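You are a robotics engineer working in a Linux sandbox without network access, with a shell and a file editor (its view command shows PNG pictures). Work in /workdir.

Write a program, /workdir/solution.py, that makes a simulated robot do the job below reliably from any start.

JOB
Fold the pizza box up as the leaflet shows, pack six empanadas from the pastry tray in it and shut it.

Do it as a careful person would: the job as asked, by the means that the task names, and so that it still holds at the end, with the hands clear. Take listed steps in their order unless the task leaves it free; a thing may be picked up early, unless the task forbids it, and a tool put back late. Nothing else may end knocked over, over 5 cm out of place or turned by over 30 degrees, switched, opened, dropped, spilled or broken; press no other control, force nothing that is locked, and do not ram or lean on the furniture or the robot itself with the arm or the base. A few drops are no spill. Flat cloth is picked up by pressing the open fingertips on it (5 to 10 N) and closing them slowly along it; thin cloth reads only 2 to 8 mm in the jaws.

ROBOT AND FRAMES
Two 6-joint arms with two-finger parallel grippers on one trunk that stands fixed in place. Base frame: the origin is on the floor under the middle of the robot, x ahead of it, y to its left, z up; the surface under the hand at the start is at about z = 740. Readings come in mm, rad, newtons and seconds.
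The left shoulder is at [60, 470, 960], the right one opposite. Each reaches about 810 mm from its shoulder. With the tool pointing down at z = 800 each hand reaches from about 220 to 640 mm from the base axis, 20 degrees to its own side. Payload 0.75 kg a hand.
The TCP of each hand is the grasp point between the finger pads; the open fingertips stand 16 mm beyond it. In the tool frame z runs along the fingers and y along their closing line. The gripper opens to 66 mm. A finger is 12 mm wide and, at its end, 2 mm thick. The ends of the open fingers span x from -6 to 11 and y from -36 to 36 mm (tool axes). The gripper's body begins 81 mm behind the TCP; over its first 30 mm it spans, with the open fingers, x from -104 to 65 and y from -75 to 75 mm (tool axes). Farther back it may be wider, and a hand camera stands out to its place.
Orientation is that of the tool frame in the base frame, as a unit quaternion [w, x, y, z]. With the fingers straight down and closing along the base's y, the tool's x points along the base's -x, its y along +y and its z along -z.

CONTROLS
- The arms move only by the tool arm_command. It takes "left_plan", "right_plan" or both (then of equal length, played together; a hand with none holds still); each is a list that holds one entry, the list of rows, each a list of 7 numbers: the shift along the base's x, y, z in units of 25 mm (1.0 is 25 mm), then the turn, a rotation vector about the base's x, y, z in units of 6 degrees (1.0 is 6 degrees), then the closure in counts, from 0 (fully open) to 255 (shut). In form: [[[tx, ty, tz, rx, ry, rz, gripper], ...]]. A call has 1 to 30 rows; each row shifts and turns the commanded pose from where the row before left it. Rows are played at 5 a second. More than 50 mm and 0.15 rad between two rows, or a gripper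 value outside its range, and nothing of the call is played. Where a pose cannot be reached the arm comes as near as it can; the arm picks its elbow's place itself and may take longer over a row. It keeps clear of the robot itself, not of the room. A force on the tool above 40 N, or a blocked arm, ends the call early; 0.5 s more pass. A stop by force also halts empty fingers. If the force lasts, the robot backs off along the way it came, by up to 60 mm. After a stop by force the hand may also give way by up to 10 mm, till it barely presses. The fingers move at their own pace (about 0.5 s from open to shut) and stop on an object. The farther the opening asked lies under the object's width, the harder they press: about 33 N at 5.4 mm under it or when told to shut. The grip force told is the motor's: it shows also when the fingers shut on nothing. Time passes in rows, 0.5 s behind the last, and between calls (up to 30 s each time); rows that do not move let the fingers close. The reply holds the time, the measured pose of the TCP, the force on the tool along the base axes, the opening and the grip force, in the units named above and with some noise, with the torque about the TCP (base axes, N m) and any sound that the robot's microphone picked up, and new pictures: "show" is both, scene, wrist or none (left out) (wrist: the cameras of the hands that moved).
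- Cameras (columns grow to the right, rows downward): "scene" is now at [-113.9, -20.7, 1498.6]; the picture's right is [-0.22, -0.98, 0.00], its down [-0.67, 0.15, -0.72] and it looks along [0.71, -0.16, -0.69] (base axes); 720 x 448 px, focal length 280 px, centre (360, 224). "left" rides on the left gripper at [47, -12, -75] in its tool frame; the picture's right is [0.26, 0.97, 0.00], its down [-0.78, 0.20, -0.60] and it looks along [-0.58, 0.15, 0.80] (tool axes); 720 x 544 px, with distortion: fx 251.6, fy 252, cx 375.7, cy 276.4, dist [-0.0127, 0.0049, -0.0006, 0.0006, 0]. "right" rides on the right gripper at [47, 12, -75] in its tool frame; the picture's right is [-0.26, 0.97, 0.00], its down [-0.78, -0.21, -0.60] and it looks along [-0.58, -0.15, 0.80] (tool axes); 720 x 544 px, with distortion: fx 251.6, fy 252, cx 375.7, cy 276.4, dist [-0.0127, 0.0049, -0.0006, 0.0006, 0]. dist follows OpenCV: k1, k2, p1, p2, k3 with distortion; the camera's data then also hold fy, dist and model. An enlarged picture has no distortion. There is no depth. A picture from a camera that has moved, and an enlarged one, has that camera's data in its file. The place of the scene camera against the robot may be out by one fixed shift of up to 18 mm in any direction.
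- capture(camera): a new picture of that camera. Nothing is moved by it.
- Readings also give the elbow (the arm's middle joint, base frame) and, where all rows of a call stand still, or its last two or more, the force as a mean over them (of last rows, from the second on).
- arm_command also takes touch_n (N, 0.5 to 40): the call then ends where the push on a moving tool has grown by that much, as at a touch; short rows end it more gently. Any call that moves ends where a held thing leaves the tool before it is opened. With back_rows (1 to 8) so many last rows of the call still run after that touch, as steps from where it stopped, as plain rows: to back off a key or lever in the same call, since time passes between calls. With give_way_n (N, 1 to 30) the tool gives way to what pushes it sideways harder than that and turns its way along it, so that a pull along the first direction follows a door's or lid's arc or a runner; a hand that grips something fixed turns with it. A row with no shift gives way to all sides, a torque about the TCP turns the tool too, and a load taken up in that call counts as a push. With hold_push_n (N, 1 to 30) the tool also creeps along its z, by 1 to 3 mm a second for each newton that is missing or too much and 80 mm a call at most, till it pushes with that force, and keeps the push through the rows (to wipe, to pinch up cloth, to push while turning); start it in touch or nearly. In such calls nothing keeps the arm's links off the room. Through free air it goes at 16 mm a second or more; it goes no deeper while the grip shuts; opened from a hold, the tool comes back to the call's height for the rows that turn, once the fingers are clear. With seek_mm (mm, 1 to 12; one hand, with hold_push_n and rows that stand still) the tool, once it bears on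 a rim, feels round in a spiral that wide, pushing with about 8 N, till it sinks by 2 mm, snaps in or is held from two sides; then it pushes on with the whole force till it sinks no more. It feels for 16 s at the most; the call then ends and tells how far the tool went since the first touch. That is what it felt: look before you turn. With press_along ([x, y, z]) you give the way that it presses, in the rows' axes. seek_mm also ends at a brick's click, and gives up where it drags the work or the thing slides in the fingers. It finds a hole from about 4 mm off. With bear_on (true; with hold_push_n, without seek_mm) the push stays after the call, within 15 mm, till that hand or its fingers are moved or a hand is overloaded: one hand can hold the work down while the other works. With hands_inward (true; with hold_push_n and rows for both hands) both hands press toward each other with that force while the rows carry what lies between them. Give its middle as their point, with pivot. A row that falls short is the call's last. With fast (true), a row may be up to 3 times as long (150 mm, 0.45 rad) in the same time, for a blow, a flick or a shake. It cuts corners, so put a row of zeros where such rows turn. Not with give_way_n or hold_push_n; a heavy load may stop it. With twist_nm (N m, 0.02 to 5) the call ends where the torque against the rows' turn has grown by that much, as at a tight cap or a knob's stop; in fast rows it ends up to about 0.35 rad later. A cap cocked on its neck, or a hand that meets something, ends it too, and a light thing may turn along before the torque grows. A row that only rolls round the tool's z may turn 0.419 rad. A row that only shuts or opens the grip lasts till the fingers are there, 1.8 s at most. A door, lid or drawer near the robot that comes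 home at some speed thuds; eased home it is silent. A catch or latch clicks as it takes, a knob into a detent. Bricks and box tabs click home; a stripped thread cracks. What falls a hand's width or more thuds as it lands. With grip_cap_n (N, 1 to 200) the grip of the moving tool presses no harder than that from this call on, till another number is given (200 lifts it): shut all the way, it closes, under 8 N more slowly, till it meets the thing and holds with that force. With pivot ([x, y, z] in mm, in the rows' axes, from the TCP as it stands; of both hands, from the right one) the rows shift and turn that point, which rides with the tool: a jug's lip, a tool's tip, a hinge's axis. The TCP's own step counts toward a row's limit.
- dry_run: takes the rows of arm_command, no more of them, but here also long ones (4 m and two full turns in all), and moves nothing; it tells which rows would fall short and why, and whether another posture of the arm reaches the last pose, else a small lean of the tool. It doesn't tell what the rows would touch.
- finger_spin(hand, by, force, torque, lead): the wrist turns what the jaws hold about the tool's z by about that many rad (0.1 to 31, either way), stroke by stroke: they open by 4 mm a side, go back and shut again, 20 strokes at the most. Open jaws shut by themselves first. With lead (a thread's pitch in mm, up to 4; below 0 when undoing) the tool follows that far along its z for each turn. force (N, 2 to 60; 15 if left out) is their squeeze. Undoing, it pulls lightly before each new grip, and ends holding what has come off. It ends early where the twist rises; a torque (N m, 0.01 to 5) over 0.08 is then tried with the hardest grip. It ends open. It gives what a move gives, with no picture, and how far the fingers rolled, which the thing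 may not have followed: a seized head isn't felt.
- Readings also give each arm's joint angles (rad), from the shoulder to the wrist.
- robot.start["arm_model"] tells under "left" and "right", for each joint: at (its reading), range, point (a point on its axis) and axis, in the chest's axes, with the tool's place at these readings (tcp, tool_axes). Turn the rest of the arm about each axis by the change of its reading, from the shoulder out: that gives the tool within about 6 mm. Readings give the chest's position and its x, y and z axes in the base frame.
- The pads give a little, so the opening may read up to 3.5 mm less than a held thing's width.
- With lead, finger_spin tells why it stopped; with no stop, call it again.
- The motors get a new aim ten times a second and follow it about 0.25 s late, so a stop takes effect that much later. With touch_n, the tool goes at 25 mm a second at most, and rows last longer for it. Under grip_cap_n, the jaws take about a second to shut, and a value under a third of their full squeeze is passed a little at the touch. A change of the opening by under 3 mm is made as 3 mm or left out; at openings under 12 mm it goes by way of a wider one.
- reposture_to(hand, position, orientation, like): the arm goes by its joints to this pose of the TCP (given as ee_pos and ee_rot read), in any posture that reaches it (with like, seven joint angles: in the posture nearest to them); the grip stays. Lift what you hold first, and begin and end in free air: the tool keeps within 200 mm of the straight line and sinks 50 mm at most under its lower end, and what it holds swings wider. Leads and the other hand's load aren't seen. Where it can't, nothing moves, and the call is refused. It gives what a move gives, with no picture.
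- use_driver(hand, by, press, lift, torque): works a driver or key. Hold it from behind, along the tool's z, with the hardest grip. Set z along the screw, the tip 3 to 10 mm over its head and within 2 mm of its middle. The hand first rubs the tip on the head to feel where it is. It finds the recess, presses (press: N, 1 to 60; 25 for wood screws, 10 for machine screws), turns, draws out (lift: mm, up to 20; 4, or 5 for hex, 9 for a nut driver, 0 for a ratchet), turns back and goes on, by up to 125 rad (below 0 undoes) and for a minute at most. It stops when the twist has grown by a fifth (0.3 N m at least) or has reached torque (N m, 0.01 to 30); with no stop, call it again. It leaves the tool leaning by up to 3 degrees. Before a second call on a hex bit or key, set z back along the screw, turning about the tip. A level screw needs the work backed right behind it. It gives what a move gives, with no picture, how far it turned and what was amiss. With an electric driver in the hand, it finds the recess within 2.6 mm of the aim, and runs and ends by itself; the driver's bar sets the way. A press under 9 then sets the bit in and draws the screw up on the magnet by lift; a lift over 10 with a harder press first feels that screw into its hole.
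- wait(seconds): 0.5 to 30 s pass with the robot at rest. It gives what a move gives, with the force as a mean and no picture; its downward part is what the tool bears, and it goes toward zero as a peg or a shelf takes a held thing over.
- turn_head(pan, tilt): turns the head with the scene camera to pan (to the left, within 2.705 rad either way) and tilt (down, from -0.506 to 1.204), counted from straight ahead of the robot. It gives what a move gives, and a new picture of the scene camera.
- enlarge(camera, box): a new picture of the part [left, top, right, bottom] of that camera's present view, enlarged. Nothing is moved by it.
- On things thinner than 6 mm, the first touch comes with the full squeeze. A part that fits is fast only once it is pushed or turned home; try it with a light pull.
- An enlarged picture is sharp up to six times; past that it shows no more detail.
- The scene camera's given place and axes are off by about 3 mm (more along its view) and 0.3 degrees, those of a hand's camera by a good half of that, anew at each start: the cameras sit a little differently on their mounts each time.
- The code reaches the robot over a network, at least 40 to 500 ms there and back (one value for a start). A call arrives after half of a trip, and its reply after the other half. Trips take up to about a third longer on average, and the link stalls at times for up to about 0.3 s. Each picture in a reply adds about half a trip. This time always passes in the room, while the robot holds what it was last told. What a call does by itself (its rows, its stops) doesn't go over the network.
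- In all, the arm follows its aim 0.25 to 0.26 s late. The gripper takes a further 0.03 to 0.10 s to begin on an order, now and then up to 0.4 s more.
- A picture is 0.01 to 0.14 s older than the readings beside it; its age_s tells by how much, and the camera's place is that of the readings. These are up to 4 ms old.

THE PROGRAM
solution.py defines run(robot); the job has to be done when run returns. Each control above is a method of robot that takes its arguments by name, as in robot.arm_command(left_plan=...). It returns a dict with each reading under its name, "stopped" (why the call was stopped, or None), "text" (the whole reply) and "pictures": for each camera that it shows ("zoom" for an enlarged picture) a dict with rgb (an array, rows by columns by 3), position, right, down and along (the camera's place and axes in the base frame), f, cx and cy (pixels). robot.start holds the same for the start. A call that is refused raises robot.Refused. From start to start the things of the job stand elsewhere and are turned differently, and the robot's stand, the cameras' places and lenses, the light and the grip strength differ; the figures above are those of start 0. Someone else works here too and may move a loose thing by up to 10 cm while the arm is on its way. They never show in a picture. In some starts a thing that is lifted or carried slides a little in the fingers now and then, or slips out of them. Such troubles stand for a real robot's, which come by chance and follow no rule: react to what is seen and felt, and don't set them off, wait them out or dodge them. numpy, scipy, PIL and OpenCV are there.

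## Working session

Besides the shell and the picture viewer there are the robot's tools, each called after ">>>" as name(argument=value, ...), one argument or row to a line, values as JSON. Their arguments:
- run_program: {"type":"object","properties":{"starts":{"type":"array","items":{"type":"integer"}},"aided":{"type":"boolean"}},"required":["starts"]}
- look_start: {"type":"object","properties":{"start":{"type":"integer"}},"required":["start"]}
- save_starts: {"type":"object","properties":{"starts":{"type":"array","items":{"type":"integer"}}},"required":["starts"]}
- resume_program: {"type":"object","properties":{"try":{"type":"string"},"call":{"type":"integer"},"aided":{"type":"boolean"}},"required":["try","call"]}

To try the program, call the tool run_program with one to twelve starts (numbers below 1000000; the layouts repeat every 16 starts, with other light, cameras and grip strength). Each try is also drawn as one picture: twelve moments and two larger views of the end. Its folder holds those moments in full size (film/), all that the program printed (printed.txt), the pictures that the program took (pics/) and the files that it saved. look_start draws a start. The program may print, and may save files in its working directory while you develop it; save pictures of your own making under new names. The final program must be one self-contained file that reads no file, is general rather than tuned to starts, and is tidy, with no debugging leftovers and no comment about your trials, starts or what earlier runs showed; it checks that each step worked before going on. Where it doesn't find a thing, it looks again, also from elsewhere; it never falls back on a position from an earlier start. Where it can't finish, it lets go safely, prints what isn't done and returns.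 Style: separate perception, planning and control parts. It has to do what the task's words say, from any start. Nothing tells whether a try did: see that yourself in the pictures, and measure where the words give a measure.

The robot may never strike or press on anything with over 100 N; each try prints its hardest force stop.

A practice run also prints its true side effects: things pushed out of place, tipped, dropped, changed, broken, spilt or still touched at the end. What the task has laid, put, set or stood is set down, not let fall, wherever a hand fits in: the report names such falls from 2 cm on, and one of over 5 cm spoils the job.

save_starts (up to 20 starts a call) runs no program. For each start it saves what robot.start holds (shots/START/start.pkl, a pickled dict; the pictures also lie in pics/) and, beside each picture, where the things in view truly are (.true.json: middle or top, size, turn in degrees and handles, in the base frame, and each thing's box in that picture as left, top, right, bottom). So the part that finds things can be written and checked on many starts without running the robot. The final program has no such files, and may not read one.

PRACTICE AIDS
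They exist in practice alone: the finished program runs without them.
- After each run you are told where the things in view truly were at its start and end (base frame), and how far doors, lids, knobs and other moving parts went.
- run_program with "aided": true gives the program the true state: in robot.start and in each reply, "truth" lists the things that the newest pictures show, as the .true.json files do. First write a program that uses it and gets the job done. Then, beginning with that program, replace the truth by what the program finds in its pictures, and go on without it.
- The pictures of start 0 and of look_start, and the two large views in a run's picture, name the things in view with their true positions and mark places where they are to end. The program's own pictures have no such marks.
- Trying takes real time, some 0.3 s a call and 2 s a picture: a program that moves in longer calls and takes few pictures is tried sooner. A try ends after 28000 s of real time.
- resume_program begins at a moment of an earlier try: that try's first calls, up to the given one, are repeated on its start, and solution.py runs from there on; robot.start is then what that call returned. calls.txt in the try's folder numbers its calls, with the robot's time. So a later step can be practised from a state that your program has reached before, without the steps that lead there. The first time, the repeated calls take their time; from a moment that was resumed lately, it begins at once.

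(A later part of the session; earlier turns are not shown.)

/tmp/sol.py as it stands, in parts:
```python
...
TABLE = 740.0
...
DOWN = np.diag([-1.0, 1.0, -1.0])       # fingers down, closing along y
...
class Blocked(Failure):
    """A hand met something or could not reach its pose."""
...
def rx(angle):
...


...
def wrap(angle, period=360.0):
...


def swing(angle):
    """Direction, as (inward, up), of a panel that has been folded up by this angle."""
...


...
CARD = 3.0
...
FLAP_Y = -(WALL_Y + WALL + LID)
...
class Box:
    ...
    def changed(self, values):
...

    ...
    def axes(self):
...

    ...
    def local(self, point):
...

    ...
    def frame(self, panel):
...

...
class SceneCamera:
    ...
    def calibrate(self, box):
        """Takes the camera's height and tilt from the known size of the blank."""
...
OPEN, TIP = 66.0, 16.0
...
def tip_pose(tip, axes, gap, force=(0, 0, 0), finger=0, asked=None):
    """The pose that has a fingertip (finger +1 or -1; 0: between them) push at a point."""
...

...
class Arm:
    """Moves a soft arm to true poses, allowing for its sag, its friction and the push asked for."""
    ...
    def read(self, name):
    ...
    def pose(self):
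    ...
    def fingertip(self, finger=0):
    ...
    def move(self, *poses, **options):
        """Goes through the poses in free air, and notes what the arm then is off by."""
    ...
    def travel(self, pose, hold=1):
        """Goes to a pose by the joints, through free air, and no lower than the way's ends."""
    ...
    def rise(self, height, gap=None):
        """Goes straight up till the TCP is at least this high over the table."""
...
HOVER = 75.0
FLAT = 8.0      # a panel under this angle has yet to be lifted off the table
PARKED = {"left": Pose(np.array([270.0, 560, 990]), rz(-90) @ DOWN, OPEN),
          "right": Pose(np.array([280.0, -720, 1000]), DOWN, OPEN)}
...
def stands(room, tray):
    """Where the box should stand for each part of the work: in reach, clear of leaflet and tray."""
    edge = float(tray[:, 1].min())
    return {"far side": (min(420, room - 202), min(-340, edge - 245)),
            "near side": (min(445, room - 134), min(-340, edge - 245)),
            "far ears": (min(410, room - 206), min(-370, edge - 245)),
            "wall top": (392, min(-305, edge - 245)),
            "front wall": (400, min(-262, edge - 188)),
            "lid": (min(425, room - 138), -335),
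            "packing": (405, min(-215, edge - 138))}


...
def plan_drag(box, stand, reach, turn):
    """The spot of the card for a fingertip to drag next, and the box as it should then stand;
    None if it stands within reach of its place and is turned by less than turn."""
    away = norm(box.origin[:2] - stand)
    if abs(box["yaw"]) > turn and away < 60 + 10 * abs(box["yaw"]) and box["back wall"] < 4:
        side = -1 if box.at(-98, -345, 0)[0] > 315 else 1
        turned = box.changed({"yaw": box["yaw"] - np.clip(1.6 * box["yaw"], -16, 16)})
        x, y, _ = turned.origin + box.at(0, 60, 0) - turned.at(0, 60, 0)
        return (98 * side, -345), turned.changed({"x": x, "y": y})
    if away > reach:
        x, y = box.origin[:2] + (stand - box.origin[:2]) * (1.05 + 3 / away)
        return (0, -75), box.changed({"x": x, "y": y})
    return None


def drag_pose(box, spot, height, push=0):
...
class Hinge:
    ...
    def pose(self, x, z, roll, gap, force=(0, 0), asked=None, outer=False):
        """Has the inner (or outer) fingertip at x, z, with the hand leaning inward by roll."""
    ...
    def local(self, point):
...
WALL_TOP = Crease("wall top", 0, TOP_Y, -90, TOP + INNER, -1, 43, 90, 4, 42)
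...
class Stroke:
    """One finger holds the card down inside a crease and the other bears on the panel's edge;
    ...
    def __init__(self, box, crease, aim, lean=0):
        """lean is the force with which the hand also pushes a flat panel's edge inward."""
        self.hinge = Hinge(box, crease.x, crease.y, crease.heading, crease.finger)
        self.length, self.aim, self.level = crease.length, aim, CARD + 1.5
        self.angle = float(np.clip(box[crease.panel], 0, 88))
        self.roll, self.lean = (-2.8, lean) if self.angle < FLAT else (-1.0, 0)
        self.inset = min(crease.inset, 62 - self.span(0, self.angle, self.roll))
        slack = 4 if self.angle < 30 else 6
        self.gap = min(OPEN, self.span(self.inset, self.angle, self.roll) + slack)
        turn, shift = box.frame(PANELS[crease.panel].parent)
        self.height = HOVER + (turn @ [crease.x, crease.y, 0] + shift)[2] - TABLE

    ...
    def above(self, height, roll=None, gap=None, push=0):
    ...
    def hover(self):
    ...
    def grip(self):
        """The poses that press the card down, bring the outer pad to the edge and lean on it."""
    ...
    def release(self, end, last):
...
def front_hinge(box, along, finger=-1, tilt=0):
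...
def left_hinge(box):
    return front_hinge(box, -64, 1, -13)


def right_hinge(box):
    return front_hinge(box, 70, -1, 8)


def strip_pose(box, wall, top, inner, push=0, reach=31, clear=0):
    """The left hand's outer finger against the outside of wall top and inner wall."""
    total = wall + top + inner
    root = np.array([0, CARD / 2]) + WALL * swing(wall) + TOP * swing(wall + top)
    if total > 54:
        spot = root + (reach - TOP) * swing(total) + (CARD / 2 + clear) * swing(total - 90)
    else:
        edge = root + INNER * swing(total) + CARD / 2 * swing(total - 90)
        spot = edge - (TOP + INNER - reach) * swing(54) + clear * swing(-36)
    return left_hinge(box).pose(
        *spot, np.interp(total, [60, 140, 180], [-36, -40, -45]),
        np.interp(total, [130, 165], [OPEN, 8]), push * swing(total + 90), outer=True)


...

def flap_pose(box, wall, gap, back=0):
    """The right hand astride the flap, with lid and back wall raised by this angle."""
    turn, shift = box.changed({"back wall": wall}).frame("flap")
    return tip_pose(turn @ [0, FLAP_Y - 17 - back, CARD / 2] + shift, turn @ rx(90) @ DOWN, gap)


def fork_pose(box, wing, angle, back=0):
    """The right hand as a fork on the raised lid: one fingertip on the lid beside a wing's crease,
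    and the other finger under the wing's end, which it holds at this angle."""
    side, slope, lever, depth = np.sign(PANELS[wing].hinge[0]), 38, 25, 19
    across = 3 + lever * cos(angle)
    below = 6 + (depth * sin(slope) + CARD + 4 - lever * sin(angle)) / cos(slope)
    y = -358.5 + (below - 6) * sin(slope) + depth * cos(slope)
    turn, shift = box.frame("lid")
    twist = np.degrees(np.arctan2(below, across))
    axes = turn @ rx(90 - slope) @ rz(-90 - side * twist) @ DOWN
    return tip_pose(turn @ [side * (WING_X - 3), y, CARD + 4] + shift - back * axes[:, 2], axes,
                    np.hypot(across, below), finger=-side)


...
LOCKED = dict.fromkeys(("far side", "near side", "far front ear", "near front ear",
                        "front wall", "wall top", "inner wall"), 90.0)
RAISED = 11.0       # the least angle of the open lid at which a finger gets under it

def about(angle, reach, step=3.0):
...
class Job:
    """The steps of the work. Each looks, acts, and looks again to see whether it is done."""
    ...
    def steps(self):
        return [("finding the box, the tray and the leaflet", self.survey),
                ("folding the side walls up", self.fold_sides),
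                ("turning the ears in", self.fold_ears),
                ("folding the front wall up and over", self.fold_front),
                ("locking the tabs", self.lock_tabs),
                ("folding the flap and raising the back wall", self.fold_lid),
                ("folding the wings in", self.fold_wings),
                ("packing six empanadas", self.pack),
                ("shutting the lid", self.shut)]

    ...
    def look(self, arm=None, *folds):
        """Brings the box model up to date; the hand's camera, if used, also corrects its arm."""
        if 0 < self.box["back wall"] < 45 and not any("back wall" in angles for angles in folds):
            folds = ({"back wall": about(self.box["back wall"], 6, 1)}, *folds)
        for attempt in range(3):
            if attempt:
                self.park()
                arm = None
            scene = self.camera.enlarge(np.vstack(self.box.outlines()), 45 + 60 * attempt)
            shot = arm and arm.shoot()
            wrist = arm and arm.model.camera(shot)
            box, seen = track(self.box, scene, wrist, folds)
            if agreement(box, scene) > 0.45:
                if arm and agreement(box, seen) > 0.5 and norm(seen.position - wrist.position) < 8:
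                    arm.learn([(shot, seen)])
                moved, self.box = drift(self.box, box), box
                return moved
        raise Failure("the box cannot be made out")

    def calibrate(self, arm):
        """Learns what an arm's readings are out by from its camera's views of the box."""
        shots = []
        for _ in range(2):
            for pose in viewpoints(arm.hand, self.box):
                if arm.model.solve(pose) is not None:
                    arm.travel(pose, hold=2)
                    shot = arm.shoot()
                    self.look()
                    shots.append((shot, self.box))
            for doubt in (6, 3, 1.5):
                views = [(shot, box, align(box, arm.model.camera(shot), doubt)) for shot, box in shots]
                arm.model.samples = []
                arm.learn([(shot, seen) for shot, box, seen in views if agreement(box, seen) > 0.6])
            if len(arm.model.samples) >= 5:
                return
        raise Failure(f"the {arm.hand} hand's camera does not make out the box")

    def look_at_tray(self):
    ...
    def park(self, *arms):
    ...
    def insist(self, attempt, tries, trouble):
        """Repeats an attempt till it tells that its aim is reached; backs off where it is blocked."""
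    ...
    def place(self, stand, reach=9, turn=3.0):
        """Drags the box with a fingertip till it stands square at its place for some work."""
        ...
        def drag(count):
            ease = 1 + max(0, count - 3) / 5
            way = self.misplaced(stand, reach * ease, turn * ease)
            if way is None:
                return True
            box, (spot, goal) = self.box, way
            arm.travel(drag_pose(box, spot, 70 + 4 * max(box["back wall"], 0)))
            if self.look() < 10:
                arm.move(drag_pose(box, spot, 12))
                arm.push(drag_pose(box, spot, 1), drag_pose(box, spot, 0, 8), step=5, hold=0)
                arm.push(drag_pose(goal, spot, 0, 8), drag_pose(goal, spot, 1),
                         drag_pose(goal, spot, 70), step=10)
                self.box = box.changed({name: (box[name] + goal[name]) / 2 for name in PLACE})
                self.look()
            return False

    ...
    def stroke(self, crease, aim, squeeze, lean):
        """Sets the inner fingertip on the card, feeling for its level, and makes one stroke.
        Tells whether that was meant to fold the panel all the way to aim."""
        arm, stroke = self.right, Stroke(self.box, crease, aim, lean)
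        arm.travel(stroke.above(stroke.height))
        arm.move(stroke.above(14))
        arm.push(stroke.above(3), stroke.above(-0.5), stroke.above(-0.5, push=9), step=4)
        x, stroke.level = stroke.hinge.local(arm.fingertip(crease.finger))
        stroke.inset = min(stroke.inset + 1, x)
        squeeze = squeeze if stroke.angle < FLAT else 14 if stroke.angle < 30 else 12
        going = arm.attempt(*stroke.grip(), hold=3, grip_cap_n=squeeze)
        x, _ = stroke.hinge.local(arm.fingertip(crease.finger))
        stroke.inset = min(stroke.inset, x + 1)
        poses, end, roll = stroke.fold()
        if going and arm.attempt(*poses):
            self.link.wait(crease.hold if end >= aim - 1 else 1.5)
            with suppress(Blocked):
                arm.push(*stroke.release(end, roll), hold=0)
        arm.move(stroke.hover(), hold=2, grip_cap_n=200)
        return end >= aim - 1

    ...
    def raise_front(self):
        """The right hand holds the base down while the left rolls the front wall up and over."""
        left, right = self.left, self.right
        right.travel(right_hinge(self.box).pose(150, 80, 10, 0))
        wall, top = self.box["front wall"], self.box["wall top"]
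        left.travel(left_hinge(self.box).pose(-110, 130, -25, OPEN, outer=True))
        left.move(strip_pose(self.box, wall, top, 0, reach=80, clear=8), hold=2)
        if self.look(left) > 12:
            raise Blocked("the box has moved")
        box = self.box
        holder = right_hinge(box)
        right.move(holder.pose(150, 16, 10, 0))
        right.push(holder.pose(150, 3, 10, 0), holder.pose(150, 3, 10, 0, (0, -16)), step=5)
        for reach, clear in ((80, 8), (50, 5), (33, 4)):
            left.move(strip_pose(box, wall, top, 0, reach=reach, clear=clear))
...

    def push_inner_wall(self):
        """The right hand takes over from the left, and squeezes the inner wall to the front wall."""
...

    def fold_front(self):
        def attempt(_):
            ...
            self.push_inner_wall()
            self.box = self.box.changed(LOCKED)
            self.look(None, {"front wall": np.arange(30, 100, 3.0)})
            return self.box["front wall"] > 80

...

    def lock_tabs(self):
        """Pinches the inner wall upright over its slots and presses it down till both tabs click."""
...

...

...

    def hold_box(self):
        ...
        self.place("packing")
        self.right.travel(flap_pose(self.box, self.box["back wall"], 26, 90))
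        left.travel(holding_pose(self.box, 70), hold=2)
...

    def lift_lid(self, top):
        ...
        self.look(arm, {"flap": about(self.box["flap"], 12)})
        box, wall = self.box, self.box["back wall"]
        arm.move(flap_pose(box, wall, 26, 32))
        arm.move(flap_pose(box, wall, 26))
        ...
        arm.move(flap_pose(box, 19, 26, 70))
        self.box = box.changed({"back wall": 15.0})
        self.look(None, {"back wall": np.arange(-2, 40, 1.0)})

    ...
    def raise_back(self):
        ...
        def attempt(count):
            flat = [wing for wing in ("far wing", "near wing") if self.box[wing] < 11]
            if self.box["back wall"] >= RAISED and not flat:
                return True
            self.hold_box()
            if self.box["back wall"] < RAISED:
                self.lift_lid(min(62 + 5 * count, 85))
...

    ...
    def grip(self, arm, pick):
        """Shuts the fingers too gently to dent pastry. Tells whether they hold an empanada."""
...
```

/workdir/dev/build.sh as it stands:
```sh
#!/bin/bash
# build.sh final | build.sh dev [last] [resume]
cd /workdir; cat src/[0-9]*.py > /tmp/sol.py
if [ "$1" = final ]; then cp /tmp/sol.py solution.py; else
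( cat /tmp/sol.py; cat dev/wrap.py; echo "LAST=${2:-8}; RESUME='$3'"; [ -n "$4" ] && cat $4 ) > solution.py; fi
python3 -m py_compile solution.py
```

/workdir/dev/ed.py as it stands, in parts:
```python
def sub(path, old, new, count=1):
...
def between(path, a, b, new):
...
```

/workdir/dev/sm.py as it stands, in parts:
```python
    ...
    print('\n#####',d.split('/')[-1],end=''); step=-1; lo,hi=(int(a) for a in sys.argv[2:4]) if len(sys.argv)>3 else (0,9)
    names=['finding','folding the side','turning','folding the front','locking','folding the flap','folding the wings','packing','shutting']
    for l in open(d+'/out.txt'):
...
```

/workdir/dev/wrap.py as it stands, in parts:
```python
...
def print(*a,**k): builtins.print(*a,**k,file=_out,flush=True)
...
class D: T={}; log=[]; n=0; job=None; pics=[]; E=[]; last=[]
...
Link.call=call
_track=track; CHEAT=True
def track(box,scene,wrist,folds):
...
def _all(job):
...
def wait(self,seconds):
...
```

```bash
cd /workdir; python3 - <<'EOF'
import sys; sys.path.insert(0,'dev')
from ed import *
sub('p','min(410, room - 206)','min(410, room - 235)')
sub('p','''        self.roll, self.lean = (-2.8, lean) if self.angle < FLAT else (-1.0, 0)''','''        self.roll, self.lean = -2.8 if self.angle < 20 else -1.0, lean if self.angle < 30 else 0''')
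sub('p',"pushes a flat panel's edge","pushes a low panel's edge")
sub('j','''squeeze = squeeze if stroke.angle < FLAT else 14 if stroke.angle < 30 else 12''','''squeeze += np.interp(stroke.angle, [4, 12, 35, 50], [0, 7, 7, 1])''')
sub('p','FLAT = 8.0      # a panel under this angle has yet to be lifted off the table\n','')
sub('j','''                arm.push(drag_pose(box, spot, 1), drag_pose(box, spot, 0, 8), step=5, hold=0)
                arm.push(drag_pose(goal, spot, 0, 8), drag_pose(goal, spot, 1),
                         drag_pose(goal, spot, 70), step=10)''','''                arm.push(drag_pose(box, spot, 1), drag_pose(box, spot, 0, 7), step=5, hold=0)
                level = arm.fingertip()[2] - TABLE - CARD
                arm.push(drag_pose(box, spot, level, 10), drag_pose(goal, spot, level, 10),
                         drag_pose(goal, spot, level), drag_pose(goal, spot, 70), step=10)''')
sub('p','''        np.interp(total, [130, 165], [OPEN, 8]), push * swing(total + 90), outer=True)''','''        np.interp(total, [160, 180], [OPEN, 8]), push * swing(total + 70), outer=True)''')
between('j','''        for reach, clear in ((80, 8), (50, 5), (33, 4)):''','''    def push_inner_wall''','''        for reach, clear in ((80, 8), (50, 5), (31, 4)):
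            left.move(strip_pose(box, wall, top, 0, reach=reach, clear=clear))
        left.push(*(strip_pose(box, max(wall, angle), fold, 0, push, reach)
                    for angle, fold, push, reach in ((0, 58, 3, 18), (7, 68, 7, 15), (18, 72, 9, 15),
                                                     (35, 72, 9, 15), (55, 72, 9, 16),
                                                     (75, 72, 9, 19), (91, 72, 8, 24))), step=5)
        for way in ((92, 78, 0, 7, 33), (91, 90, 0, 8, 37), (91, 92, 15, 13, 37)):
            left.push(strip_pose(box, *way), step=8, hold=2)
        right.push(holder.pose(150, 3, 10, 0), holder.pose(150, 90, 10, 0), hold=0)

''')
between('j','    def fold_front(self):','    def lock_tabs','''    def crease_top(self):
        self.look_at_tray()
        self.fold(WALL_TOP, "wall top")
        self.place("front wall")
        self.park(self.right)
        self.calibrate(self.left)

    def front_is_up(self):
        self.look(None, {"front wall": np.arange(0, 91, 6.0), "wall top": (48, 62, 76, 90),
                         "inner wall": (0, 20, 50, 85)})
        return self.box["front wall"] > 78

    def fold_front(self):
        def attempt(count):
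            if count:
                self.park()
                self.front_is_up()
                self.place("front wall")
            self.raise_front()
            if self.front_is_up():
                self.push_inner_wall()
                return self.front_is_up()
            return False

        self.link.clicks = 0
        self.insist(attempt, 4, "the front wall does not stay up")
        self.park(self.left)

''')
sub('j','''                ("folding the front wall up and over"''','''                ("creasing the front wall's top", self.crease_top),
                ("folding the front wall up and over"''')
EOF
sed -i "s/'turning','folding the front'/'turning','creasing','folding the front'/" dev/sm.py; sed -i 's/LAST=${2:-8}/LAST=${2:-9}/' dev/build.sh
cat > dev/y1.py <<'EOF'
_push=Arm.push
def push(self,*p,**k):
    _push(self,*p,**k); f=sys._getframe(1)
    if f.f_code.co_name in WATCH:
        b=D.job.box; print('   ',f.f_lineno,self.hand[0],b.local(self.fingertip(1)).round(),b.local(self.fingertip(-1)).round(),'F',self.read('force').round(),'g',self.gap,_all(D.job))
Arm.push=push
WATCH=('raise_front','push_inner_wall','lock_tabs','hold_box','lift_lid','fork_wing','bring_lid_over','tuck_and_press')
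EOF
bash dev/build.sh dev 9 /workdir/runs/070_start5/ck2.pkl dev/y1.py; grep CK2 runs/070_start5/out.txt
```

```text
CK2 call 347 t 757 real 879 fbe=84 ffe=82 fs=82 nbe=83 nfe=82 ns=81 [ 426.9 -396.8   10.8]
```

>>> resume_program(
  try="070_start5",
  call=347,
  aided=true,
)

```text
start 5: the program ran to its end; ended at 2860 s after 892 calls; force stops 0; side effects: none; picture: runs/071_start5/film.png
truly, at the start (base frame, mm): pizza box middle [397.0, -354.0, 741.0], turned 180.0 degrees; empanada middle [448.0, -16.0, 758.0], turned -89.0 degrees; pizza box inside top [397.0, -356.0, 743.0], turned 180.0 degrees; empanada middle [531.0, -18.0, 758.0], turned -96.0 degrees; empanada middle [368.0, 103.0, 758.0], turned -88.0 degrees; empanada middle [365.0, -13.0, 758.0], turned -95.0 degrees; empanada middle [534.0, 98.0, 758.0], turned -90.0 degrees; empanada middle [451.0, 100.0, 758.0], turned -94.0 degrees; pizza box front wall middle [397.0, -218.0, 741.0], turned to -0.0 degrees (shut 90.0, open 0.0); pizza box wall top middle [397.0, -190.0, 741.0], turned to -0.0 degrees (shut 90.0, open 0.0); pizza box inner wall middle [397.0, -163.0, 741.0], turned to 0.0 degrees (shut 90.0, open 0.0); pizza box right front ear middle [246.0, -216.0, 741.0], turned to 0.0 degrees (shut 90.0, open 0.0); pizza box right side middle [245.0, -354.0, 741.0], turned to 0.0 degrees (shut 90.0, open 0.0); pizza box left front ear middle [548.0, -217.0, 741.0], turned to 0.0 degrees (shut 90.0, open 0.0); pizza box left side middle [548.0, -354.0, 741.0], turned to 0.0 degrees (shut 90.0, open 0.0); pastry tray middle [450.0, 42.0, 746.0], turned -92.0 degrees
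truly, at the end (base frame, mm): pizza box middle [400.0, -227.0, 741.0], turned -172.0 degrees; empanada middle [448.0, -16.0, 758.0], turned -89.0 degrees; pizza box inside top [400.0, -229.0, 743.0], turned -172.0 degrees; empanada middle [531.0, -18.0, 758.0], turned -96.0 degrees; empanada middle [368.0, 103.0, 758.0], turned -88.0 degrees; empanada middle [365.0, -13.0, 758.0], turned -95.0 degrees; empanada middle [534.0, 98.0, 758.0], turned -90.0 degrees; empanada middle [451.0, 100.0, 758.0], turned -94.0 degrees; pizza box lid flap middle [447.0, -564.0, 884.0], turned to 61.8 degrees (shut 90.0, open 0.0); pizza box wall top middle [385.0, -120.0, 791.0], turned to 81.2 degrees (shut 90.0, open 0.0); pizza box inner wall middle [385.0, -124.0, 768.0], turned to 97.8 degrees (shut 90.0, open 0.0); pizza box front wall middle [384.0, -117.0, 766.0], turned to 89.5 degrees (shut 90.0, open 0.0); pizza box right front ear middle [288.0, -134.0, 767.0], turned to 89.6 degrees (shut 90.0, open 0.0); pizza box left front ear middle [482.0, -106.0, 767.0], turned to 89.6 degrees (shut 90.0, open 0.0); pizza box right side middle [274.0, -245.0, 766.0], turned to 88.9 degrees (shut 90.0, open 0.0); pizza box lid middle [435.0, -475.0, 809.0], turned to 18.1 degrees (shut 90.0, open 0.0)
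truly, parts that move: pizza box front wall turns from 90 (shut) to 0 (open) degrees: -0 at the start, -0.2 to 91.9 on the way, 89.5 at the end; pizza box wall top turns from 90 (shut) to 0 (open) degrees: -0 at the start, -0 to 97.7 on the way, 81.2 at the end; pizza box inner wall turns from 90 (shut) to 0 (open) degrees: 0 at the start, -0.8 to 107.6 on the way, 97.8 at the end; pizza box right front ear turns from 90 (shut) to 0 (open) degrees: 0 at the start, -24.4 to 140.8 on the way, 89.6 at the end; pizza box right side turns from 90 (shut) to 0 (open) degrees: 0 at the start, 0 to 144.8 on the way, 88.9 at the end; pizza box left front ear turns from 90 (shut) to 0 (open) degrees: 0 at the start, -25.3 to 138.9 on the way, 89.6 at the end; pizza box left side turns from 90 (shut) to 0 (open) degrees: 0 at the start, 0 to 146.5 on the way, 88.9 at the end; pizza box lid turns from 90 (shut) to 0 (open) degrees: 0 at the start, 0 to 45.3 on the way, 18.1 at the end
```

```bash
cd /workdir; python3 dev/sm.py 071 3 3 | cut -c1-900; sed -n '/== folding the front/,/== folding the flap/p' runs/071_start5/out.txt | sed -E 's/ (fbe|nbe|fs|ns)=[-0-9]+//g; s/\.( |\])/\1/g; s/ +/ /g' | cut -c1-150
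```

```text
##### 071_start5
P12 wt=0/-0 > wt=16/16 > wt=18/18 > wt=19/19 > wt=21/20 > wt=21/21 > wt=22/21 > wt=24/23 P6 wt=24/23 > wt=25/23 > wt=24/23 > wt=24/24 > wt=30/29 > wt=44/42 P13 L6 L7 L7 CK3 call 198 t 1165 real 491 fbe=82 ffe=80 fs=82 iw=1 nbe=82 nfe=82 ns=81 wt=42 [ 391.8 -264.9 -0. ] | FAILED Failure('back wall and wings do not stay raised') ['fold_lid:1632', 'raise_back:1626', 'insist:1863', 'insist:1365'] bw=14 fbe=83 ffe=90 fs=89 f=62 fw=90 iw=98 l=18 nbe=82 nfe=90 ns=89 wt=81 [ 399.9 -227.4 8. ] | END real 2173 cpu 129 | 
== folding the front wall up and over
 look#205 400,-259,-0 e[ 8.2 6 -0.2] s0.76 w0.70 [-0.4 -0 1.2] 
 1479 r [ 67 -38 7] [ 67 -38 7] F [-11 -5 27] g 0.0 ffe=80 iw=1 nfe=82 wt=42 [ 392.9 -264.3 0 ]
 1482 l [-68 45 97] [-59 87 60] F [-2 14 7] g 56.6 ffe=80 fw=92 iw=5 nfe=108 wt=69 [ 393.4 -264.4 0.2]
 1487 l [-66 50 87] [-60 77 62] F [-4 12 9] g 37.4 ffe=80 fw=92 iw=9 nfe=104 wt=67 [ 393.4 -264.4 0.2]
 1487 l [-63 67 58] [-62 72 52] F [ 3 -4 6] g 8.0 ffe=80 fw=87 iw=12 nfe=97 wt=86 [ 393.4 -264.6 0.2]
 1487 l [-63 69 50] [-62 75 45] F [ 4 -7 13] g 7.4 ffe=80 fw=86 iw=16 nfe=91 wt=94 [ 393.4 -264.4 0.2]
 1488 r [ 72 -36 89] [ 72 -36 89] F [-1 0 -2] g 0.0 ffe=80 fw=86 iw=15 nfe=90 wt=94 [ 393.4 -264.4 0.2]
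 raised ffe=80 fw=86 iw=15 nfe=90 wt=94 [ 393.4 -264.4 0.2]
 look#223 401,-258,0 e[ 7.3 6.3 -0 ] s0.50 fw=90/86 wt=89/94 iw=10/15 
 1496 r [ 69 118 44] [69 76 44] F [-9 -4 23] g 42.2 ffe=90 fw=87 iw=14 nfe=90 wt=96 [ 396.4 -261.9 1.3]
 stop#228 left hand): the arm was blocked push_inner_wall:1499
 BLOCKED the left hand was stopped ['attempt:1532', 'g:1853', 'push_inner_wall:1499']
 look#233 387,-253,-7 e[6.4 6.3 0.3] s0.46 
 look#241 387,-253,-7 e[6.8 6.6 0.1] s0.55 fw=47/49 wt=59/56 iw=8/4 
 look#243 388,-253,-7 e[ 7.4 6.5 -0 ] s0.55 
 look#247 420,-247,1 e[ 6.2 6.4 -0 ] s0.53 
 look#249 420,-247,1 e[ 6.4 6.5 -0.2] s0.52 
 look#253 398,-261,1 e[ 6.2 6.7 -0.3] s0.56 
 placed front wall in 12
 look#260 398,-262,1 e[ 6.4 6.3 -0.4] s0.54 w0.66 [-3.5 2.3 5.4] 
 1479 r [ 70 -39 7] [ 70 -39 7] F [-2 -2 31] g 0.0 ffe=85 fw=49 iw=4 nfe=84 wt=56 [ 392.1 -268.3 1 ]
 1482 l [-75 46 96] [-66 88 59] F [-1 8 6] g 57.3 ffe=85 fw=91 iw=8 nfe=98 wt=77 [ 392.4 -268 0.8]
 1487 l [-73 51 80] [-67 78 55] F [-4 11 5] g 36.8 ffe=85 fw=91 iw=9 nfe=96 wt=84 [ 392.4 -268 0.8]
 1487 l [-70 66 53] [-69 71 48] F [ 1 -7 6] g 7.4 ffe=85 fw=85 iw=14 nfe=89 wt=93 [ 392.4 -268 0.8]
 1487 l [-70 67 50] [-69 72 45] F [ 2 -6 13] g 6.4 ffe=85 fw=86 iw=19 nfe=89 wt=93 [ 392.4 -268 0.8]
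 1488 r [ 73 -36 90] [ 73 -36 90] F [-0 -1 -3] g 0.0 ffe=85 fw=86 iw=18 nfe=89 wt=93 [ 392.4 -268 0.8]
 raised ffe=85 fw=86 iw=18 nfe=89 wt=93 [ 392.4 -268 0.8]
 look#278 400,-262,0 e[ 7.2 6.3 -0.4] s0.49 fw=91/86 wt=99/93 iw=0/18 WRONG
 stop#281 held push_inner_wall:1496
 1496 r [ 66 116 19] [66 80 19] F [-1 2 3] g 35.2 ffe=90 fw=88 iw=47 nfe=90 wt=97 [ 392.6 -265.4 1.2]
 stop#285 held push_inner_wall:1501
 1501 r [ 70 112 19] [70 84 18] F [0 2 7] g 27.8 ffe=90 fw=89 iw=55 nfe=90 wt=97 [ 395.8 -268.3 1 ]
 stop#288 held push_inner_wall:1501
 1501 r [ 69 112 14] [69 87 14] F [2 1 3] g 25.0 ffe=90 fw=89 iw=62 nfe=90 wt=97 [ 395.8 -268.3 1 ]
 1501 r [ 69 112 13] [69 88 13] F [-4 -6 7] g 24.0 ffe=90 fw=89 iw=63 nfe=90 wt=96 [ 395.8 -268.3 1 ]
 1502 r [ 70 112 15] [70 93 15] F [-3 -2 1] g 19.5 ffe=90 fw=89 iw=83 nfe=90 wt=82 [ 397.1 -267.9 1 ]
 1505 r [ 71 109 14] [ 71 101 16] F [-6 -5 0] g 8.3 ffe=90 fw=90 iw=108 nfe=90 wt=73 [ 400.7 -272.9 2.5]
 1505 r [ 71 114 13] [ 72 106 15] F [-6 -6 1] g 8.3 ffe=90 fw=90 iw=107 nfe=90 wt=74 [ 402.2 -268.1 3 ]
 1505 r [ 71 114 13] [ 71 105 14] F [7 5 1] g 8.3 ffe=90 fw=90 iw=106 nfe=90 wt=74 [ 400.3 -268.1 2.3]
 1505 r [ 70 113 13] [ 70 104 13] F [ 6 5 -1] g 8.3 ffe=90 fw=90 iw=104 nfe=90 wt=76 [ 397.7 -267.9 1.4]
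 1509 r [ 74 127 24] [74 97 23] F [ 2 2 -2] g 30.4 ffe=90 fw=90 iw=102 nfe=90 wt=77 [ 397.7 -267.8 1.3]
 pushed ffe=90 fw=90 iw=102 nfe=90 wt=78 [ 397.7 -267.8 1.3]
 look#307 405,-261,1 e[ 7.3 6.8 -0.3] s0.50 fw=92/90 wt=112/78 iw=-16/102 WRONG
CK4 call 312 t 1365 real 731 ffe=90 fw=90 iw=102 nfe=90 wt=78 [ 397.7 -267.8 1.3]
== locking the tabs
 look#316 406,-262,1 e[ 8.3 6.3 -0.5] s0.47 w0.69 [ 0.7 -1.8 3.1] 
 look#324 410,-265,1 e[ 8 6.1 -0.4] s0.48 w0.66 [ 0.9 -0.8 1.5] 
 !!#326 heard: click, click
 look#328 409,-266,1 e[ 7.2 5.3 -0.5] s0.70 
CK5 call 329 t 1385 real 754 ffe=90 fw=90 iw=98 nfe=90 wt=81 [ 401.7 -270.9 1.4]
== folding the flap and raising the back wall
```

```bash
cd /workdir; sed -n '/== folding the flap/,$p' runs/071_start5/out.txt | sed -E 's/ (fbe|nbe|fs|ns|ffe|nfe|iw|wt)=[-0-9]+//g; s/\.( |\])/\1/g; s/ +/ /g' | cut -c1-130 | head -75; tail -3 runs/071_start5/out.txt | cut -c1-300
```

```text
== folding the flap and raising the back wall
 tray [460.6 47.9] -75.0 room 628.0
 look#333 409,-265,1 e[ 7.2 5.6 -0.4] s0.66 
 look#337 406,-212,1 e[ 7.4 5.9 -0.3] s0.63 
 placed packing in 6
 look#340 406,-212,1 e[ 7.6 5.9 -0.3] s0.63 w0.95 [-1.2 -0 -3.3] f=0/0 
 stop#345 held stroke:1409
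 stroke flap aim 104 sq 10 full False
 look#349 407,-207,0 e[ 7.4 5.7 -0.5] s0.65 w0.85 [-0.8 -1.1 -1.5] f=26/27 
 stroke flap aim 104 sq 12 full True
 look#360 408,-192,0 e[ 7.8 5.5 -0.2] s0.63 w0.83 [ 1.3 0.2 -1.9] f=51/51 
 stroke flap aim 110 sq 10 full True
 look#371 408,-190,0 e[ 7.4 5.7 -0.2] s0.63 w0.91 [-0.2 -0.5 -1 ] f=64/65 
 look#373 408,-190,0 e[ 7.1 6.1 -0.3] s0.63 
 look#377 407,-216,-0 e[ 7 6.3 -0.4] s0.67 
 placed packing in 6
 look#383 408,-216,-0 e[ 7.3 5.9 -0.5] s0.68 w0.36 [ 2.8 -1.7 -3 ] 
 1579 l [-30 104 60] [-30 104 60] F [ 2 -2 25] g 0.0 f=65 fw=90 [ 400.4 -222.4 0.2]
 look#389 408,-217,-0 e[ 7.6 5.5 -0.4] s0.68 w0.64 [ 0.2 1 -1.4] f=66/65 
 1589 r [ -0 -378 16] [ -0 -380 15] F [ 1 -1 5] g 2.2 f=64 fw=90 [ 400.3 -222.4 0.2]
 1590 r [ -1 -224 244] [ -1 -226 245] F [-4 -2 -2] g 2.2 f=61 fw=90 l=36 [ 400.7 -222.3 0.3]
 holding f=61 fw=90 l=36 [ 400.8 -222.9 0.5]
 1592 r [ 0 -357 108] [ 0 -359 108] F [-5 2 0] g 2.2 f=63 fw=89 l=13 [ 400.7 -222.3 0.3]
 1593 r [ 1 -348 104] [ 1 -374 102] F [-4 2 1] g 26.2 f=63 fw=89 l=13 [ 400.7 -222.3 0.3]
 look#403 408,-217,0 e[ 7.2 5.3 -0.3] s0.59 bw=20/0 WRONG
 look#410 407,-215,0 e[ 6.7 6.6 -0.4] s0.67 bw=17/7 WRONG
 lifted (62,) bw=7 f=63 fw=90 l=13 [ 400.3 -222.1 0.4]
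 look#417 407,-216,-0 e[ 6.7 6.2 -0.2] s0.56 w0.37 [ 2.5 -1.5 -3.6] bw=16/7 WRONG
 look#424 407,-216,-0 e[ 6.8 6.5 -0.5] s0.65 bw=17/7 WRONG
 1579 l [-31 105 60] [-31 105 60] F [ 2 -2 20] g 0.0 bw=7 f=63 fw=89 l=13 [ 400.4 -222.1 0.4]
 look#430 410,-216,1 e[9.6 5.5 0.8] s0.41 w0.26 [-0.6 -0.1 -1.5] bw=14/7 f=57/63 WRONG
 look#437 406,-215,0 e[ 6.7 6.8 -0.3] s0.66 bw=15/6 f=66/63 WRONG
 1589 r [ -1 -376 41] [ -1 -376 41] F [ 0 -1 2] g 0.0 bw=7 f=63 fw=90 l=11 [ 401.2 -201.1 -0 ]
 1590 r [ -1 -201 256] [ -1 -201 256] F [-3 -3 -1] g 0.0 bw=7 f=63 fw=90 l=11 [ 401.2 -201.1 -0 ]
 holding bw=7 f=63 fw=90 l=11 [ 401.2 -201.1 -0 ]
 1592 r [ 0 -358 108] [ 0 -358 108] F [-5 1 0] g 0.0 bw=7 f=63 fw=90 l=11 [ 401.2 -201.1 -0 ]
 1593 r [ 1 -346 105] [ 1 -372 103] F [-4 2 0] g 25.9 bw=7 f=64 fw=90 l=11 [ 401.3 -193.3 -0.3]
 look#451 408,-187,-1 e[ 6.5 6.4 -0.2] s0.53 bw=16/7 WRONG
 look#454 408,-187,-1 e[ 6.5 6.7 -0.3] s0.66 bw=16/7 WRONG
 lifted (67,) bw=7 f=64 fw=90 l=11 [ 401.3 -193.3 -0.3]
 look#458 408,-186,-0 e[ 6.2 6.9 -0.3] s0.51 bw=16/7 WRONG
 look#462 408,-187,-1 e[ 6.5 6.6 -0.3] s0.65 bw=16/7 WRONG
 look#466 409,-218,-1 e[ 6.4 6.7 -0.1] s0.54 bw=16/7 WRONG
 look#470 409,-218,-1 e[ 6.6 6.7 -0.2] s0.67 bw=16/7 WRONG
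 placed packing in 15
 look#476 409,-218,-1 e[ 6.7 6.1 -0.4] s0.63 w0.36 [ 2.2 -1.4 -3.5] bw=16/7 WRONG
 look#483 409,-218,-1 e[ 6.5 6.5 -0.1] s0.67 bw=16/7 WRONG
 1579 l [-30 103 60] [-30 103 60] F [ 2 -3 22] g 0.0 bw=7 f=64 fw=90 l=12 [ 402.3 -224.9 -0.9]
 look#489 409,-219,-1 e[ 7 5.8 -0.4] s0.56 w0.50 [ 0.3 2.3 -1 ] bw=14/7 f=62/64 WRONG
 look#496 408,-218,-1 e[ 6.7 6.4 -0.4] s0.68 bw=16/7 f=67/64 WRONG
 1589 r [ 0 -375 47] [ 0 -375 47] F [0 0 1] g 0.0 bw=7 f=64 fw=90 l=12 [ 404.4 -201.8 -1.3]
 1590 r [ -0 -182 261] [ -0 -182 261] F [-4 -4 0] g 0.0 bw=7 f=64 fw=90 l=12 [ 404.3 -201.7 -1.2]
 holding bw=7 f=64 fw=90 l=12 [ 404.3 -201.7 -1.2]
 1592 r [ -0 -361 108] [ -0 -361 108] F [-3 1 1] g 0.0 bw=7 f=64 fw=90 l=12 [ 404.3 -201.7 -1.2]
 1593 r [ 0 -350 103] [ 1 -376 101] F [-3 2 1] g 25.9 bw=7 f=65 fw=90 l=12 [ 404.3 -200.2 -1.2]
 look#511 411,-193,-2 e[ 6.6 7 -0.4] s0.54 bw=17/7 WRONG
 look#514 411,-193,-2 e[ 6.8 7.2 -0.6] s0.65 bw=17/7 WRONG
 lifted (72,) bw=7 f=65 fw=90 l=12 [ 404.3 -200.2 -1.2]
 look#518 411,-193,-1 e[ 6.7 7.1 -0.2] s0.45 bw=16/7 WRONG
 look#522 411,-193,-2 e[ 6.8 7.1 -0.5] s0.64 bw=17/7 WRONG
 look#526 403,-218,-2 e[ 6.4 7.1 -0.2] s0.52 bw=17/7 WRONG
 look#530 403,-218,-2 e[ 6.5 7.2 -0.4] s0.64 bw=17/7 WRONG
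 placed packing in 15
 look#536 403,-218,-2 e[ 6.5 6.4 -0.4] s0.61 w0.36 [ 2.6 -1.5 -3.5] bw=17/7 WRONG
 look#543 403,-218,-2 e[ 6.8 7 -0.4] s0.66 bw=17/7 WRONG
 1579 l [-32 106 61] [-32 106 61] F [ 6 -9 20] g 0.0 bw=7 f=65 fw=89 l=12 [ 396.3 -224.1 -1.4]
 look#549 407,-218,0 e[11 6.4 1.8] s0.39 w0.21 [-1.6 0.1 -1.5] bw=13/7 f=58/65 WRONG
 look#556 408,-208,2 e[ 6.7 6.8 -0.4] s0.69 bw=13/5 f=67/65 WRONG
 1589 r [ -0 -376 37] [ -0 -376 37] F [ 2 -1 2] g 0.0 bw=5 f=65 fw=90 l=10 [ 400.1 -190.9 3.6]
 1590 r [ 1 -157 265] [ 1 -157 265] F [-5 -3 -1] g 0.0 bw=5 f=65 fw=90 l=10 [ 400.1 -190.9 3.6]
 holding bw=5 f=65 fw=90 l=10 [ 400.1 -190.9 3.6]
 1592 r [ -1 -359 107] [ -1 -359 107] F [-4 1 1] g 0.0 bw=5 f=65 fw=90 l=10 [ 400.1 -190.9 3.6]
 1593 r [ 1 -347 104] [ 1 -373 102] F [-5 1 0] g 25.9 bw=5 f=65 fw=90 l=10 [ 400.1 -190.9 3.6]
 look#571 410,-188,1 e[10 2.6 -2.3] s0.36 bw=13/5 WRONG
 look#574 410,-179,1 e[ 9.8 12.1 -2.2] s0.47 bw=13/5 WRONG
  look#891 406,-221,8 e[ 6.5  6.  -0.3] s0.55  bw=24/14 WRONG
FAILED Failure('back wall and wings do not stay raised') ['fold_lid:1632', 'raise_back:1626', 'insist:1863', 'insist:1365'] bw=14 fbe=83 ffe=90 fs=89 f=62 fw=90 iw=98 l=18 nbe=82 nfe=90 ns=89 wt=81 [ 399.9 -227.4    8. ]
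END real 2173 cpu 129
```

```bash
cd /workdir; python3 - <<'EOF'
import sys; sys.path.insert(0,'dev')
from ed import *
sub('p','front_hinge(box, -64, 1, -13)','front_hinge(box, -68, 1, -14)')
sub('p','front_hinge(box, 70, -1, 8)','front_hinge(box, 80, -1, 12)')
sub('p','"front wall": (400,','"front wall": (403,')
sub('j','''        self.insist(attempt, 4, "the front wall does not stay up")
''','''        self.insist(attempt, 4, "the front wall does not stay up")
        self.box = self.box.changed(LOCKED)
''')
sub('j','''        self.box = self.box.changed(LOCKED)
        self.look()
''','''        self.look()
''')
between('j','        if 0 < self.box["back wall"] < 45','        for attempt in range(3):\n            if attempt:\n                self.park()\n                arm = None','''        if 2 < lid_slope(self.box) < 45 and not any("lid" in angles for angles in folds):
            folds = ({"back wall": about(self.box["back wall"], 3),
                      "lid": about(self.box["lid"], 9, 1.5)}, *folds)
''')
sub('j','''        self.box = box.changed({"back wall": 15.0})
        self.look(None, {"back wall": np.arange(-2, 40, 1.0)})''','''        self.box = box.changed({"back wall": 10.0, "lid": 10.0})
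        self.look(None, {"back wall": np.arange(0, 25, 4.0), "lid": np.arange(-3, 28, 1.5)})''')
between('p','def flap_pose','def fork_pose','''def lid_slope(box):
    return box["back wall"] + box["lid"]


def flap_pose(box, gap, back=0, rise=0):
    """The right hand astride the flap, with lid and back wall raised further by the angle rise."""
    turn, shift = box.changed({"back wall": box["back wall"] + rise}).frame("flap")
    return tip_pose(turn @ [0, FLAP_Y - 17 - back, CARD / 2] + shift, turn @ rx(90) @ DOWN, gap)


''')
sub('p','and box["back wall"] < 4:','and lid_slope(box) < 4:')
sub('j','70 + 4 * max(box["back wall"], 0)','70 + 4 * lid_slope(box)')
sub('j','flap_pose(self.box, self.box["back wall"], 26, 90)','flap_pose(self.box, 26, 90)',2)
between('j','        box, wall = self.box, self.box["back wall"]\n        arm.move(flap','        self.box = box.changed({"back wall": 10.0','''        box, slope = self.box, lid_slope(self.box)
        arm.move(flap_pose(box, 26, 32))
        arm.move(flap_pose(box, 26))
        arm.push(flap_pose(box, 0), hold=5, grip_cap_n=10)
        if arm.gap < 1:
            raise Blocked("the flap is not in the grip")
        arm.push(*(flap_pose(box, 0, 0, a - slope) for a in np.linspace(slope, top, 14)), step=12)
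        self.link.wait(8)
        arm.push(*(flap_pose(box, 0, 0, a - slope) for a in np.linspace(top, 20, 8)))
        arm.push(flap_pose(box, 26, 0, 19 - slope), hold=2, grip_cap_n=200)
        arm.move(flap_pose(box, 26, 70, 19 - slope))
''')
sub('j','self.box["back wall"] >= RAISED','lid_slope(self.box) >= RAISED')
sub('j','self.box["back wall"] < RAISED','lid_slope(self.box) < RAISED')
sub('j','RAISED = 11.0','RAISED = 13.0')
sub('/workdir/dev/wrap.py',"CHEAT=True","CHEAT=False")
EOF
cat > dev/y2.py <<'EOF'
def trial(job,crease,N,lean,push,inset=None):
    arm=job.right; st=Stroke(job.box,crease._replace(inset=inset or crease.inset),100,lean); st.PUSH=push; h=st.hinge
    arm.travel(st.above(st.height)); arm.move(st.above(14)); arm.push(st.above(3),st.above(-.5),st.above(-.5,push=9),step=4)
    x,st.level=h.local(arm.fingertip(h.finger)); st.inset=min(st.inset+1,x)
    ok=arm.attempt(*st.grip(),hold=3,grip_cap_n=N); x2,_=h.local(arm.fingertip(h.finger)); st.inset=min(st.inset,x2+1)
    print(f'T N{N} lean{lean} P{push} a{st.angle:.0f} x {x:.1f} {x2:.1f}'); P,end,roll=st.fold(); p0=D.T['pose'].copy(); top=0
    for i in range(0,len(P),2):
        ok=arm.attempt(*P[i:i+2],hold=0,show='wrist'); F=arm.read('force')@h.axes; xi,zi=h.local(arm.fingertip(h.finger)); xo,zo=h.local(arm.fingertip(-h.finger)); d=(D.T['pose']-p0)[:2]@h.axes[:2,0]
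        print(f"  r{np.degrees(np.arctan2(zo-zi,xi-xo)):.0f} wt{D.T['wall top']:.0f} iw{D.T['inner wall']:.0f} fw{D.T['front wall']:.1f} g{arm.gap:.0f}/{P[i+1].gap:.0f} n{arm.read('finger_force'):.0f} xi{xi-d:.1f} zi{zi:.1f} box{d:.1f} F{F[0]:.0f},{F[2]:.0f}")
        top=max(top,D.T['wall top'])
        if not ok or D.T['wall top']<top-8: break
    with suppress(Blocked): arm.push(*st.release(end,roll)[-4:],hold=0)
    arm.move(st.hover(),hold=2,grip_cap_n=200); job.look(arm,{crease.panel:np.arange(-3,80,3.0)})
def expt(job):
    job.place('wall top'); job.right.travel(Stroke(job.box,WALL_TOP,90).hover(),hold=2); job.look(job.right)
    for a in ((10,6,21),(17,6,21),(11,6,21),(26,7,26)):
        trial(job,WALL_TOP,*a)
        if job.box['wall top']>35: break
_steps=Job.steps
Job.steps=lambda self:_steps(self)[:3]+[('x',lambda:expt(self))]
EOF
bash dev/build.sh dev 9 /workdir/runs/070_start5/ck2.pkl dev/y2.py
```

```text
(no output)
```

>>> resume_program(
  try="070_start5",
  call=347,
  aided=true,
)

```text
start 5: the program ran to its end; ended at 905 s after 98 calls; force stops 0; side effects: none; picture: runs/072_start5/film.png
truly, at the start (base frame, mm): pizza box middle [397.0, -354.0, 741.0], turned 180.0 degrees; empanada middle [448.0, -16.0, 758.0], turned -89.0 degrees; pizza box inside top [397.0, -356.0, 743.0], turned 180.0 degrees; empanada middle [531.0, -18.0, 758.0], turned -96.0 degrees; empanada middle [368.0, 103.0, 758.0], turned -88.0 degrees; empanada middle [365.0, -13.0, 758.0], turned -95.0 degrees; empanada middle [534.0, 98.0, 758.0], turned -90.0 degrees; empanada middle [451.0, 100.0, 758.0], turned -94.0 degrees; pizza box front wall middle [397.0, -218.0, 741.0], turned to -0.0 degrees (shut 90.0, open 0.0); pizza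 box wall top middle [397.0, -190.0, 741.0], turned to -0.0 degrees (shut 90.0, open 0.0); pizza box inner wall middle [397.0, -163.0, 741.0], turned to 0.0 degrees (shut 90.0, open 0.0); pizza box right front ear middle [246.0, -216.0, 741.0], turned to 0.0 degrees (shut 90.0, open 0.0); pizza box right side middle [245.0, -354.0, 741.0], turned to 0.0 degrees (shut 90.0, open 0.0); pizza box left front ear middle [548.0, -217.0, 741.0], turned to 0.0 degrees (shut 90.0, open 0.0); pizza box left side middle [548.0, -354.0, 741.0], turned to 0.0 degrees (shut 90.0, open 0.0); pastry tray middle [450.0, 42.0, 746.0], turned -92.0 degrees
truly, at the end (base frame, mm): pizza box middle [384.0, -349.0, 742.0], turned -179.0 degrees; empanada middle [448.0, -16.0, 758.0], turned -89.0 degrees; pizza box inside top [384.0, -350.0, 743.0], turned -179.0 degrees; empanada middle [531.0, -18.0, 758.0], turned -96.0 degrees; empanada middle [368.0, 103.0, 758.0], turned -88.0 degrees; empanada middle [365.0, -13.0, 758.0], turned -95.0 degrees; empanada middle [534.0, 98.0, 758.0], turned -90.0 degrees; empanada middle [451.0, 100.0, 758.0], turned -94.0 degrees; pizza box inner wall middle [382.0, -160.0, 755.0], turned to 1.1 degrees (shut 90.0, open 0.0); pizza box wall top middle [383.0, -185.0, 743.0], turned to 24.3 degrees (shut 90.0, open 0.0); pizza box front wall middle [383.0, -212.0, 742.0], turned to -0.0 degrees (shut 90.0, open 0.0); pizza box left front ear middle [484.0, -235.0, 770.0], turned to 81.2 degrees (shut 90.0, open 0.0); pizza box right front ear middle [282.0, -238.0, 770.0], turned to 82.2 degrees (shut 90.0, open 0.0); pastry tray middle [450.0, 42.0, 746.0], turned -92.0 degrees; pizza box left side middle [514.0, -347.0, 766.0], turned to 82.1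 degrees (shut 90.0, open 0.0); pizza box right side middle [254.0, -350.0, 766.0], turned to 81.2 degrees (shut 90.0, open 0.0)
truly, parts that move: pizza box front wall turns from 90 (shut) to 0 (open) degrees: -0 at the start, -0.1 to -0 on the way, -0 at the end; pizza box wall top turns from 90 (shut) to 0 (open) degrees: -0 at the start, -0 to 52.4 on the way, 24.3 at the end; pizza box inner wall turns from 90 (shut) to 0 (open) degrees: 0 at the start, -1 to 14.5 on the way, 1.1 at the end; pizza box right front ear turns from 90 (shut) to 0 (open) degrees: 0 at the start, 0 to 82.4 on the way, 82.2 at the end; pizza box right side turns from 90 (shut) to 0 (open) degrees: 0 at the start, 0 to 81.2 on the way, 81.2 at the end; pizza box left front ear turns from 90 (shut) to 0 (open) degrees: 0 at the start, 0 to 81.6 on the way, 81.2 at the end; pizza box left side turns from 90 (shut) to 0 (open) degrees: 0 at the start, 0 to 82.1 on the way, 82.1 at the end; pizza box left back ear turns from 90 (shut) to 0 (open) degrees: 83.6 at the start, 83.5 to 83.6 on the way, 83.5 at the end
```

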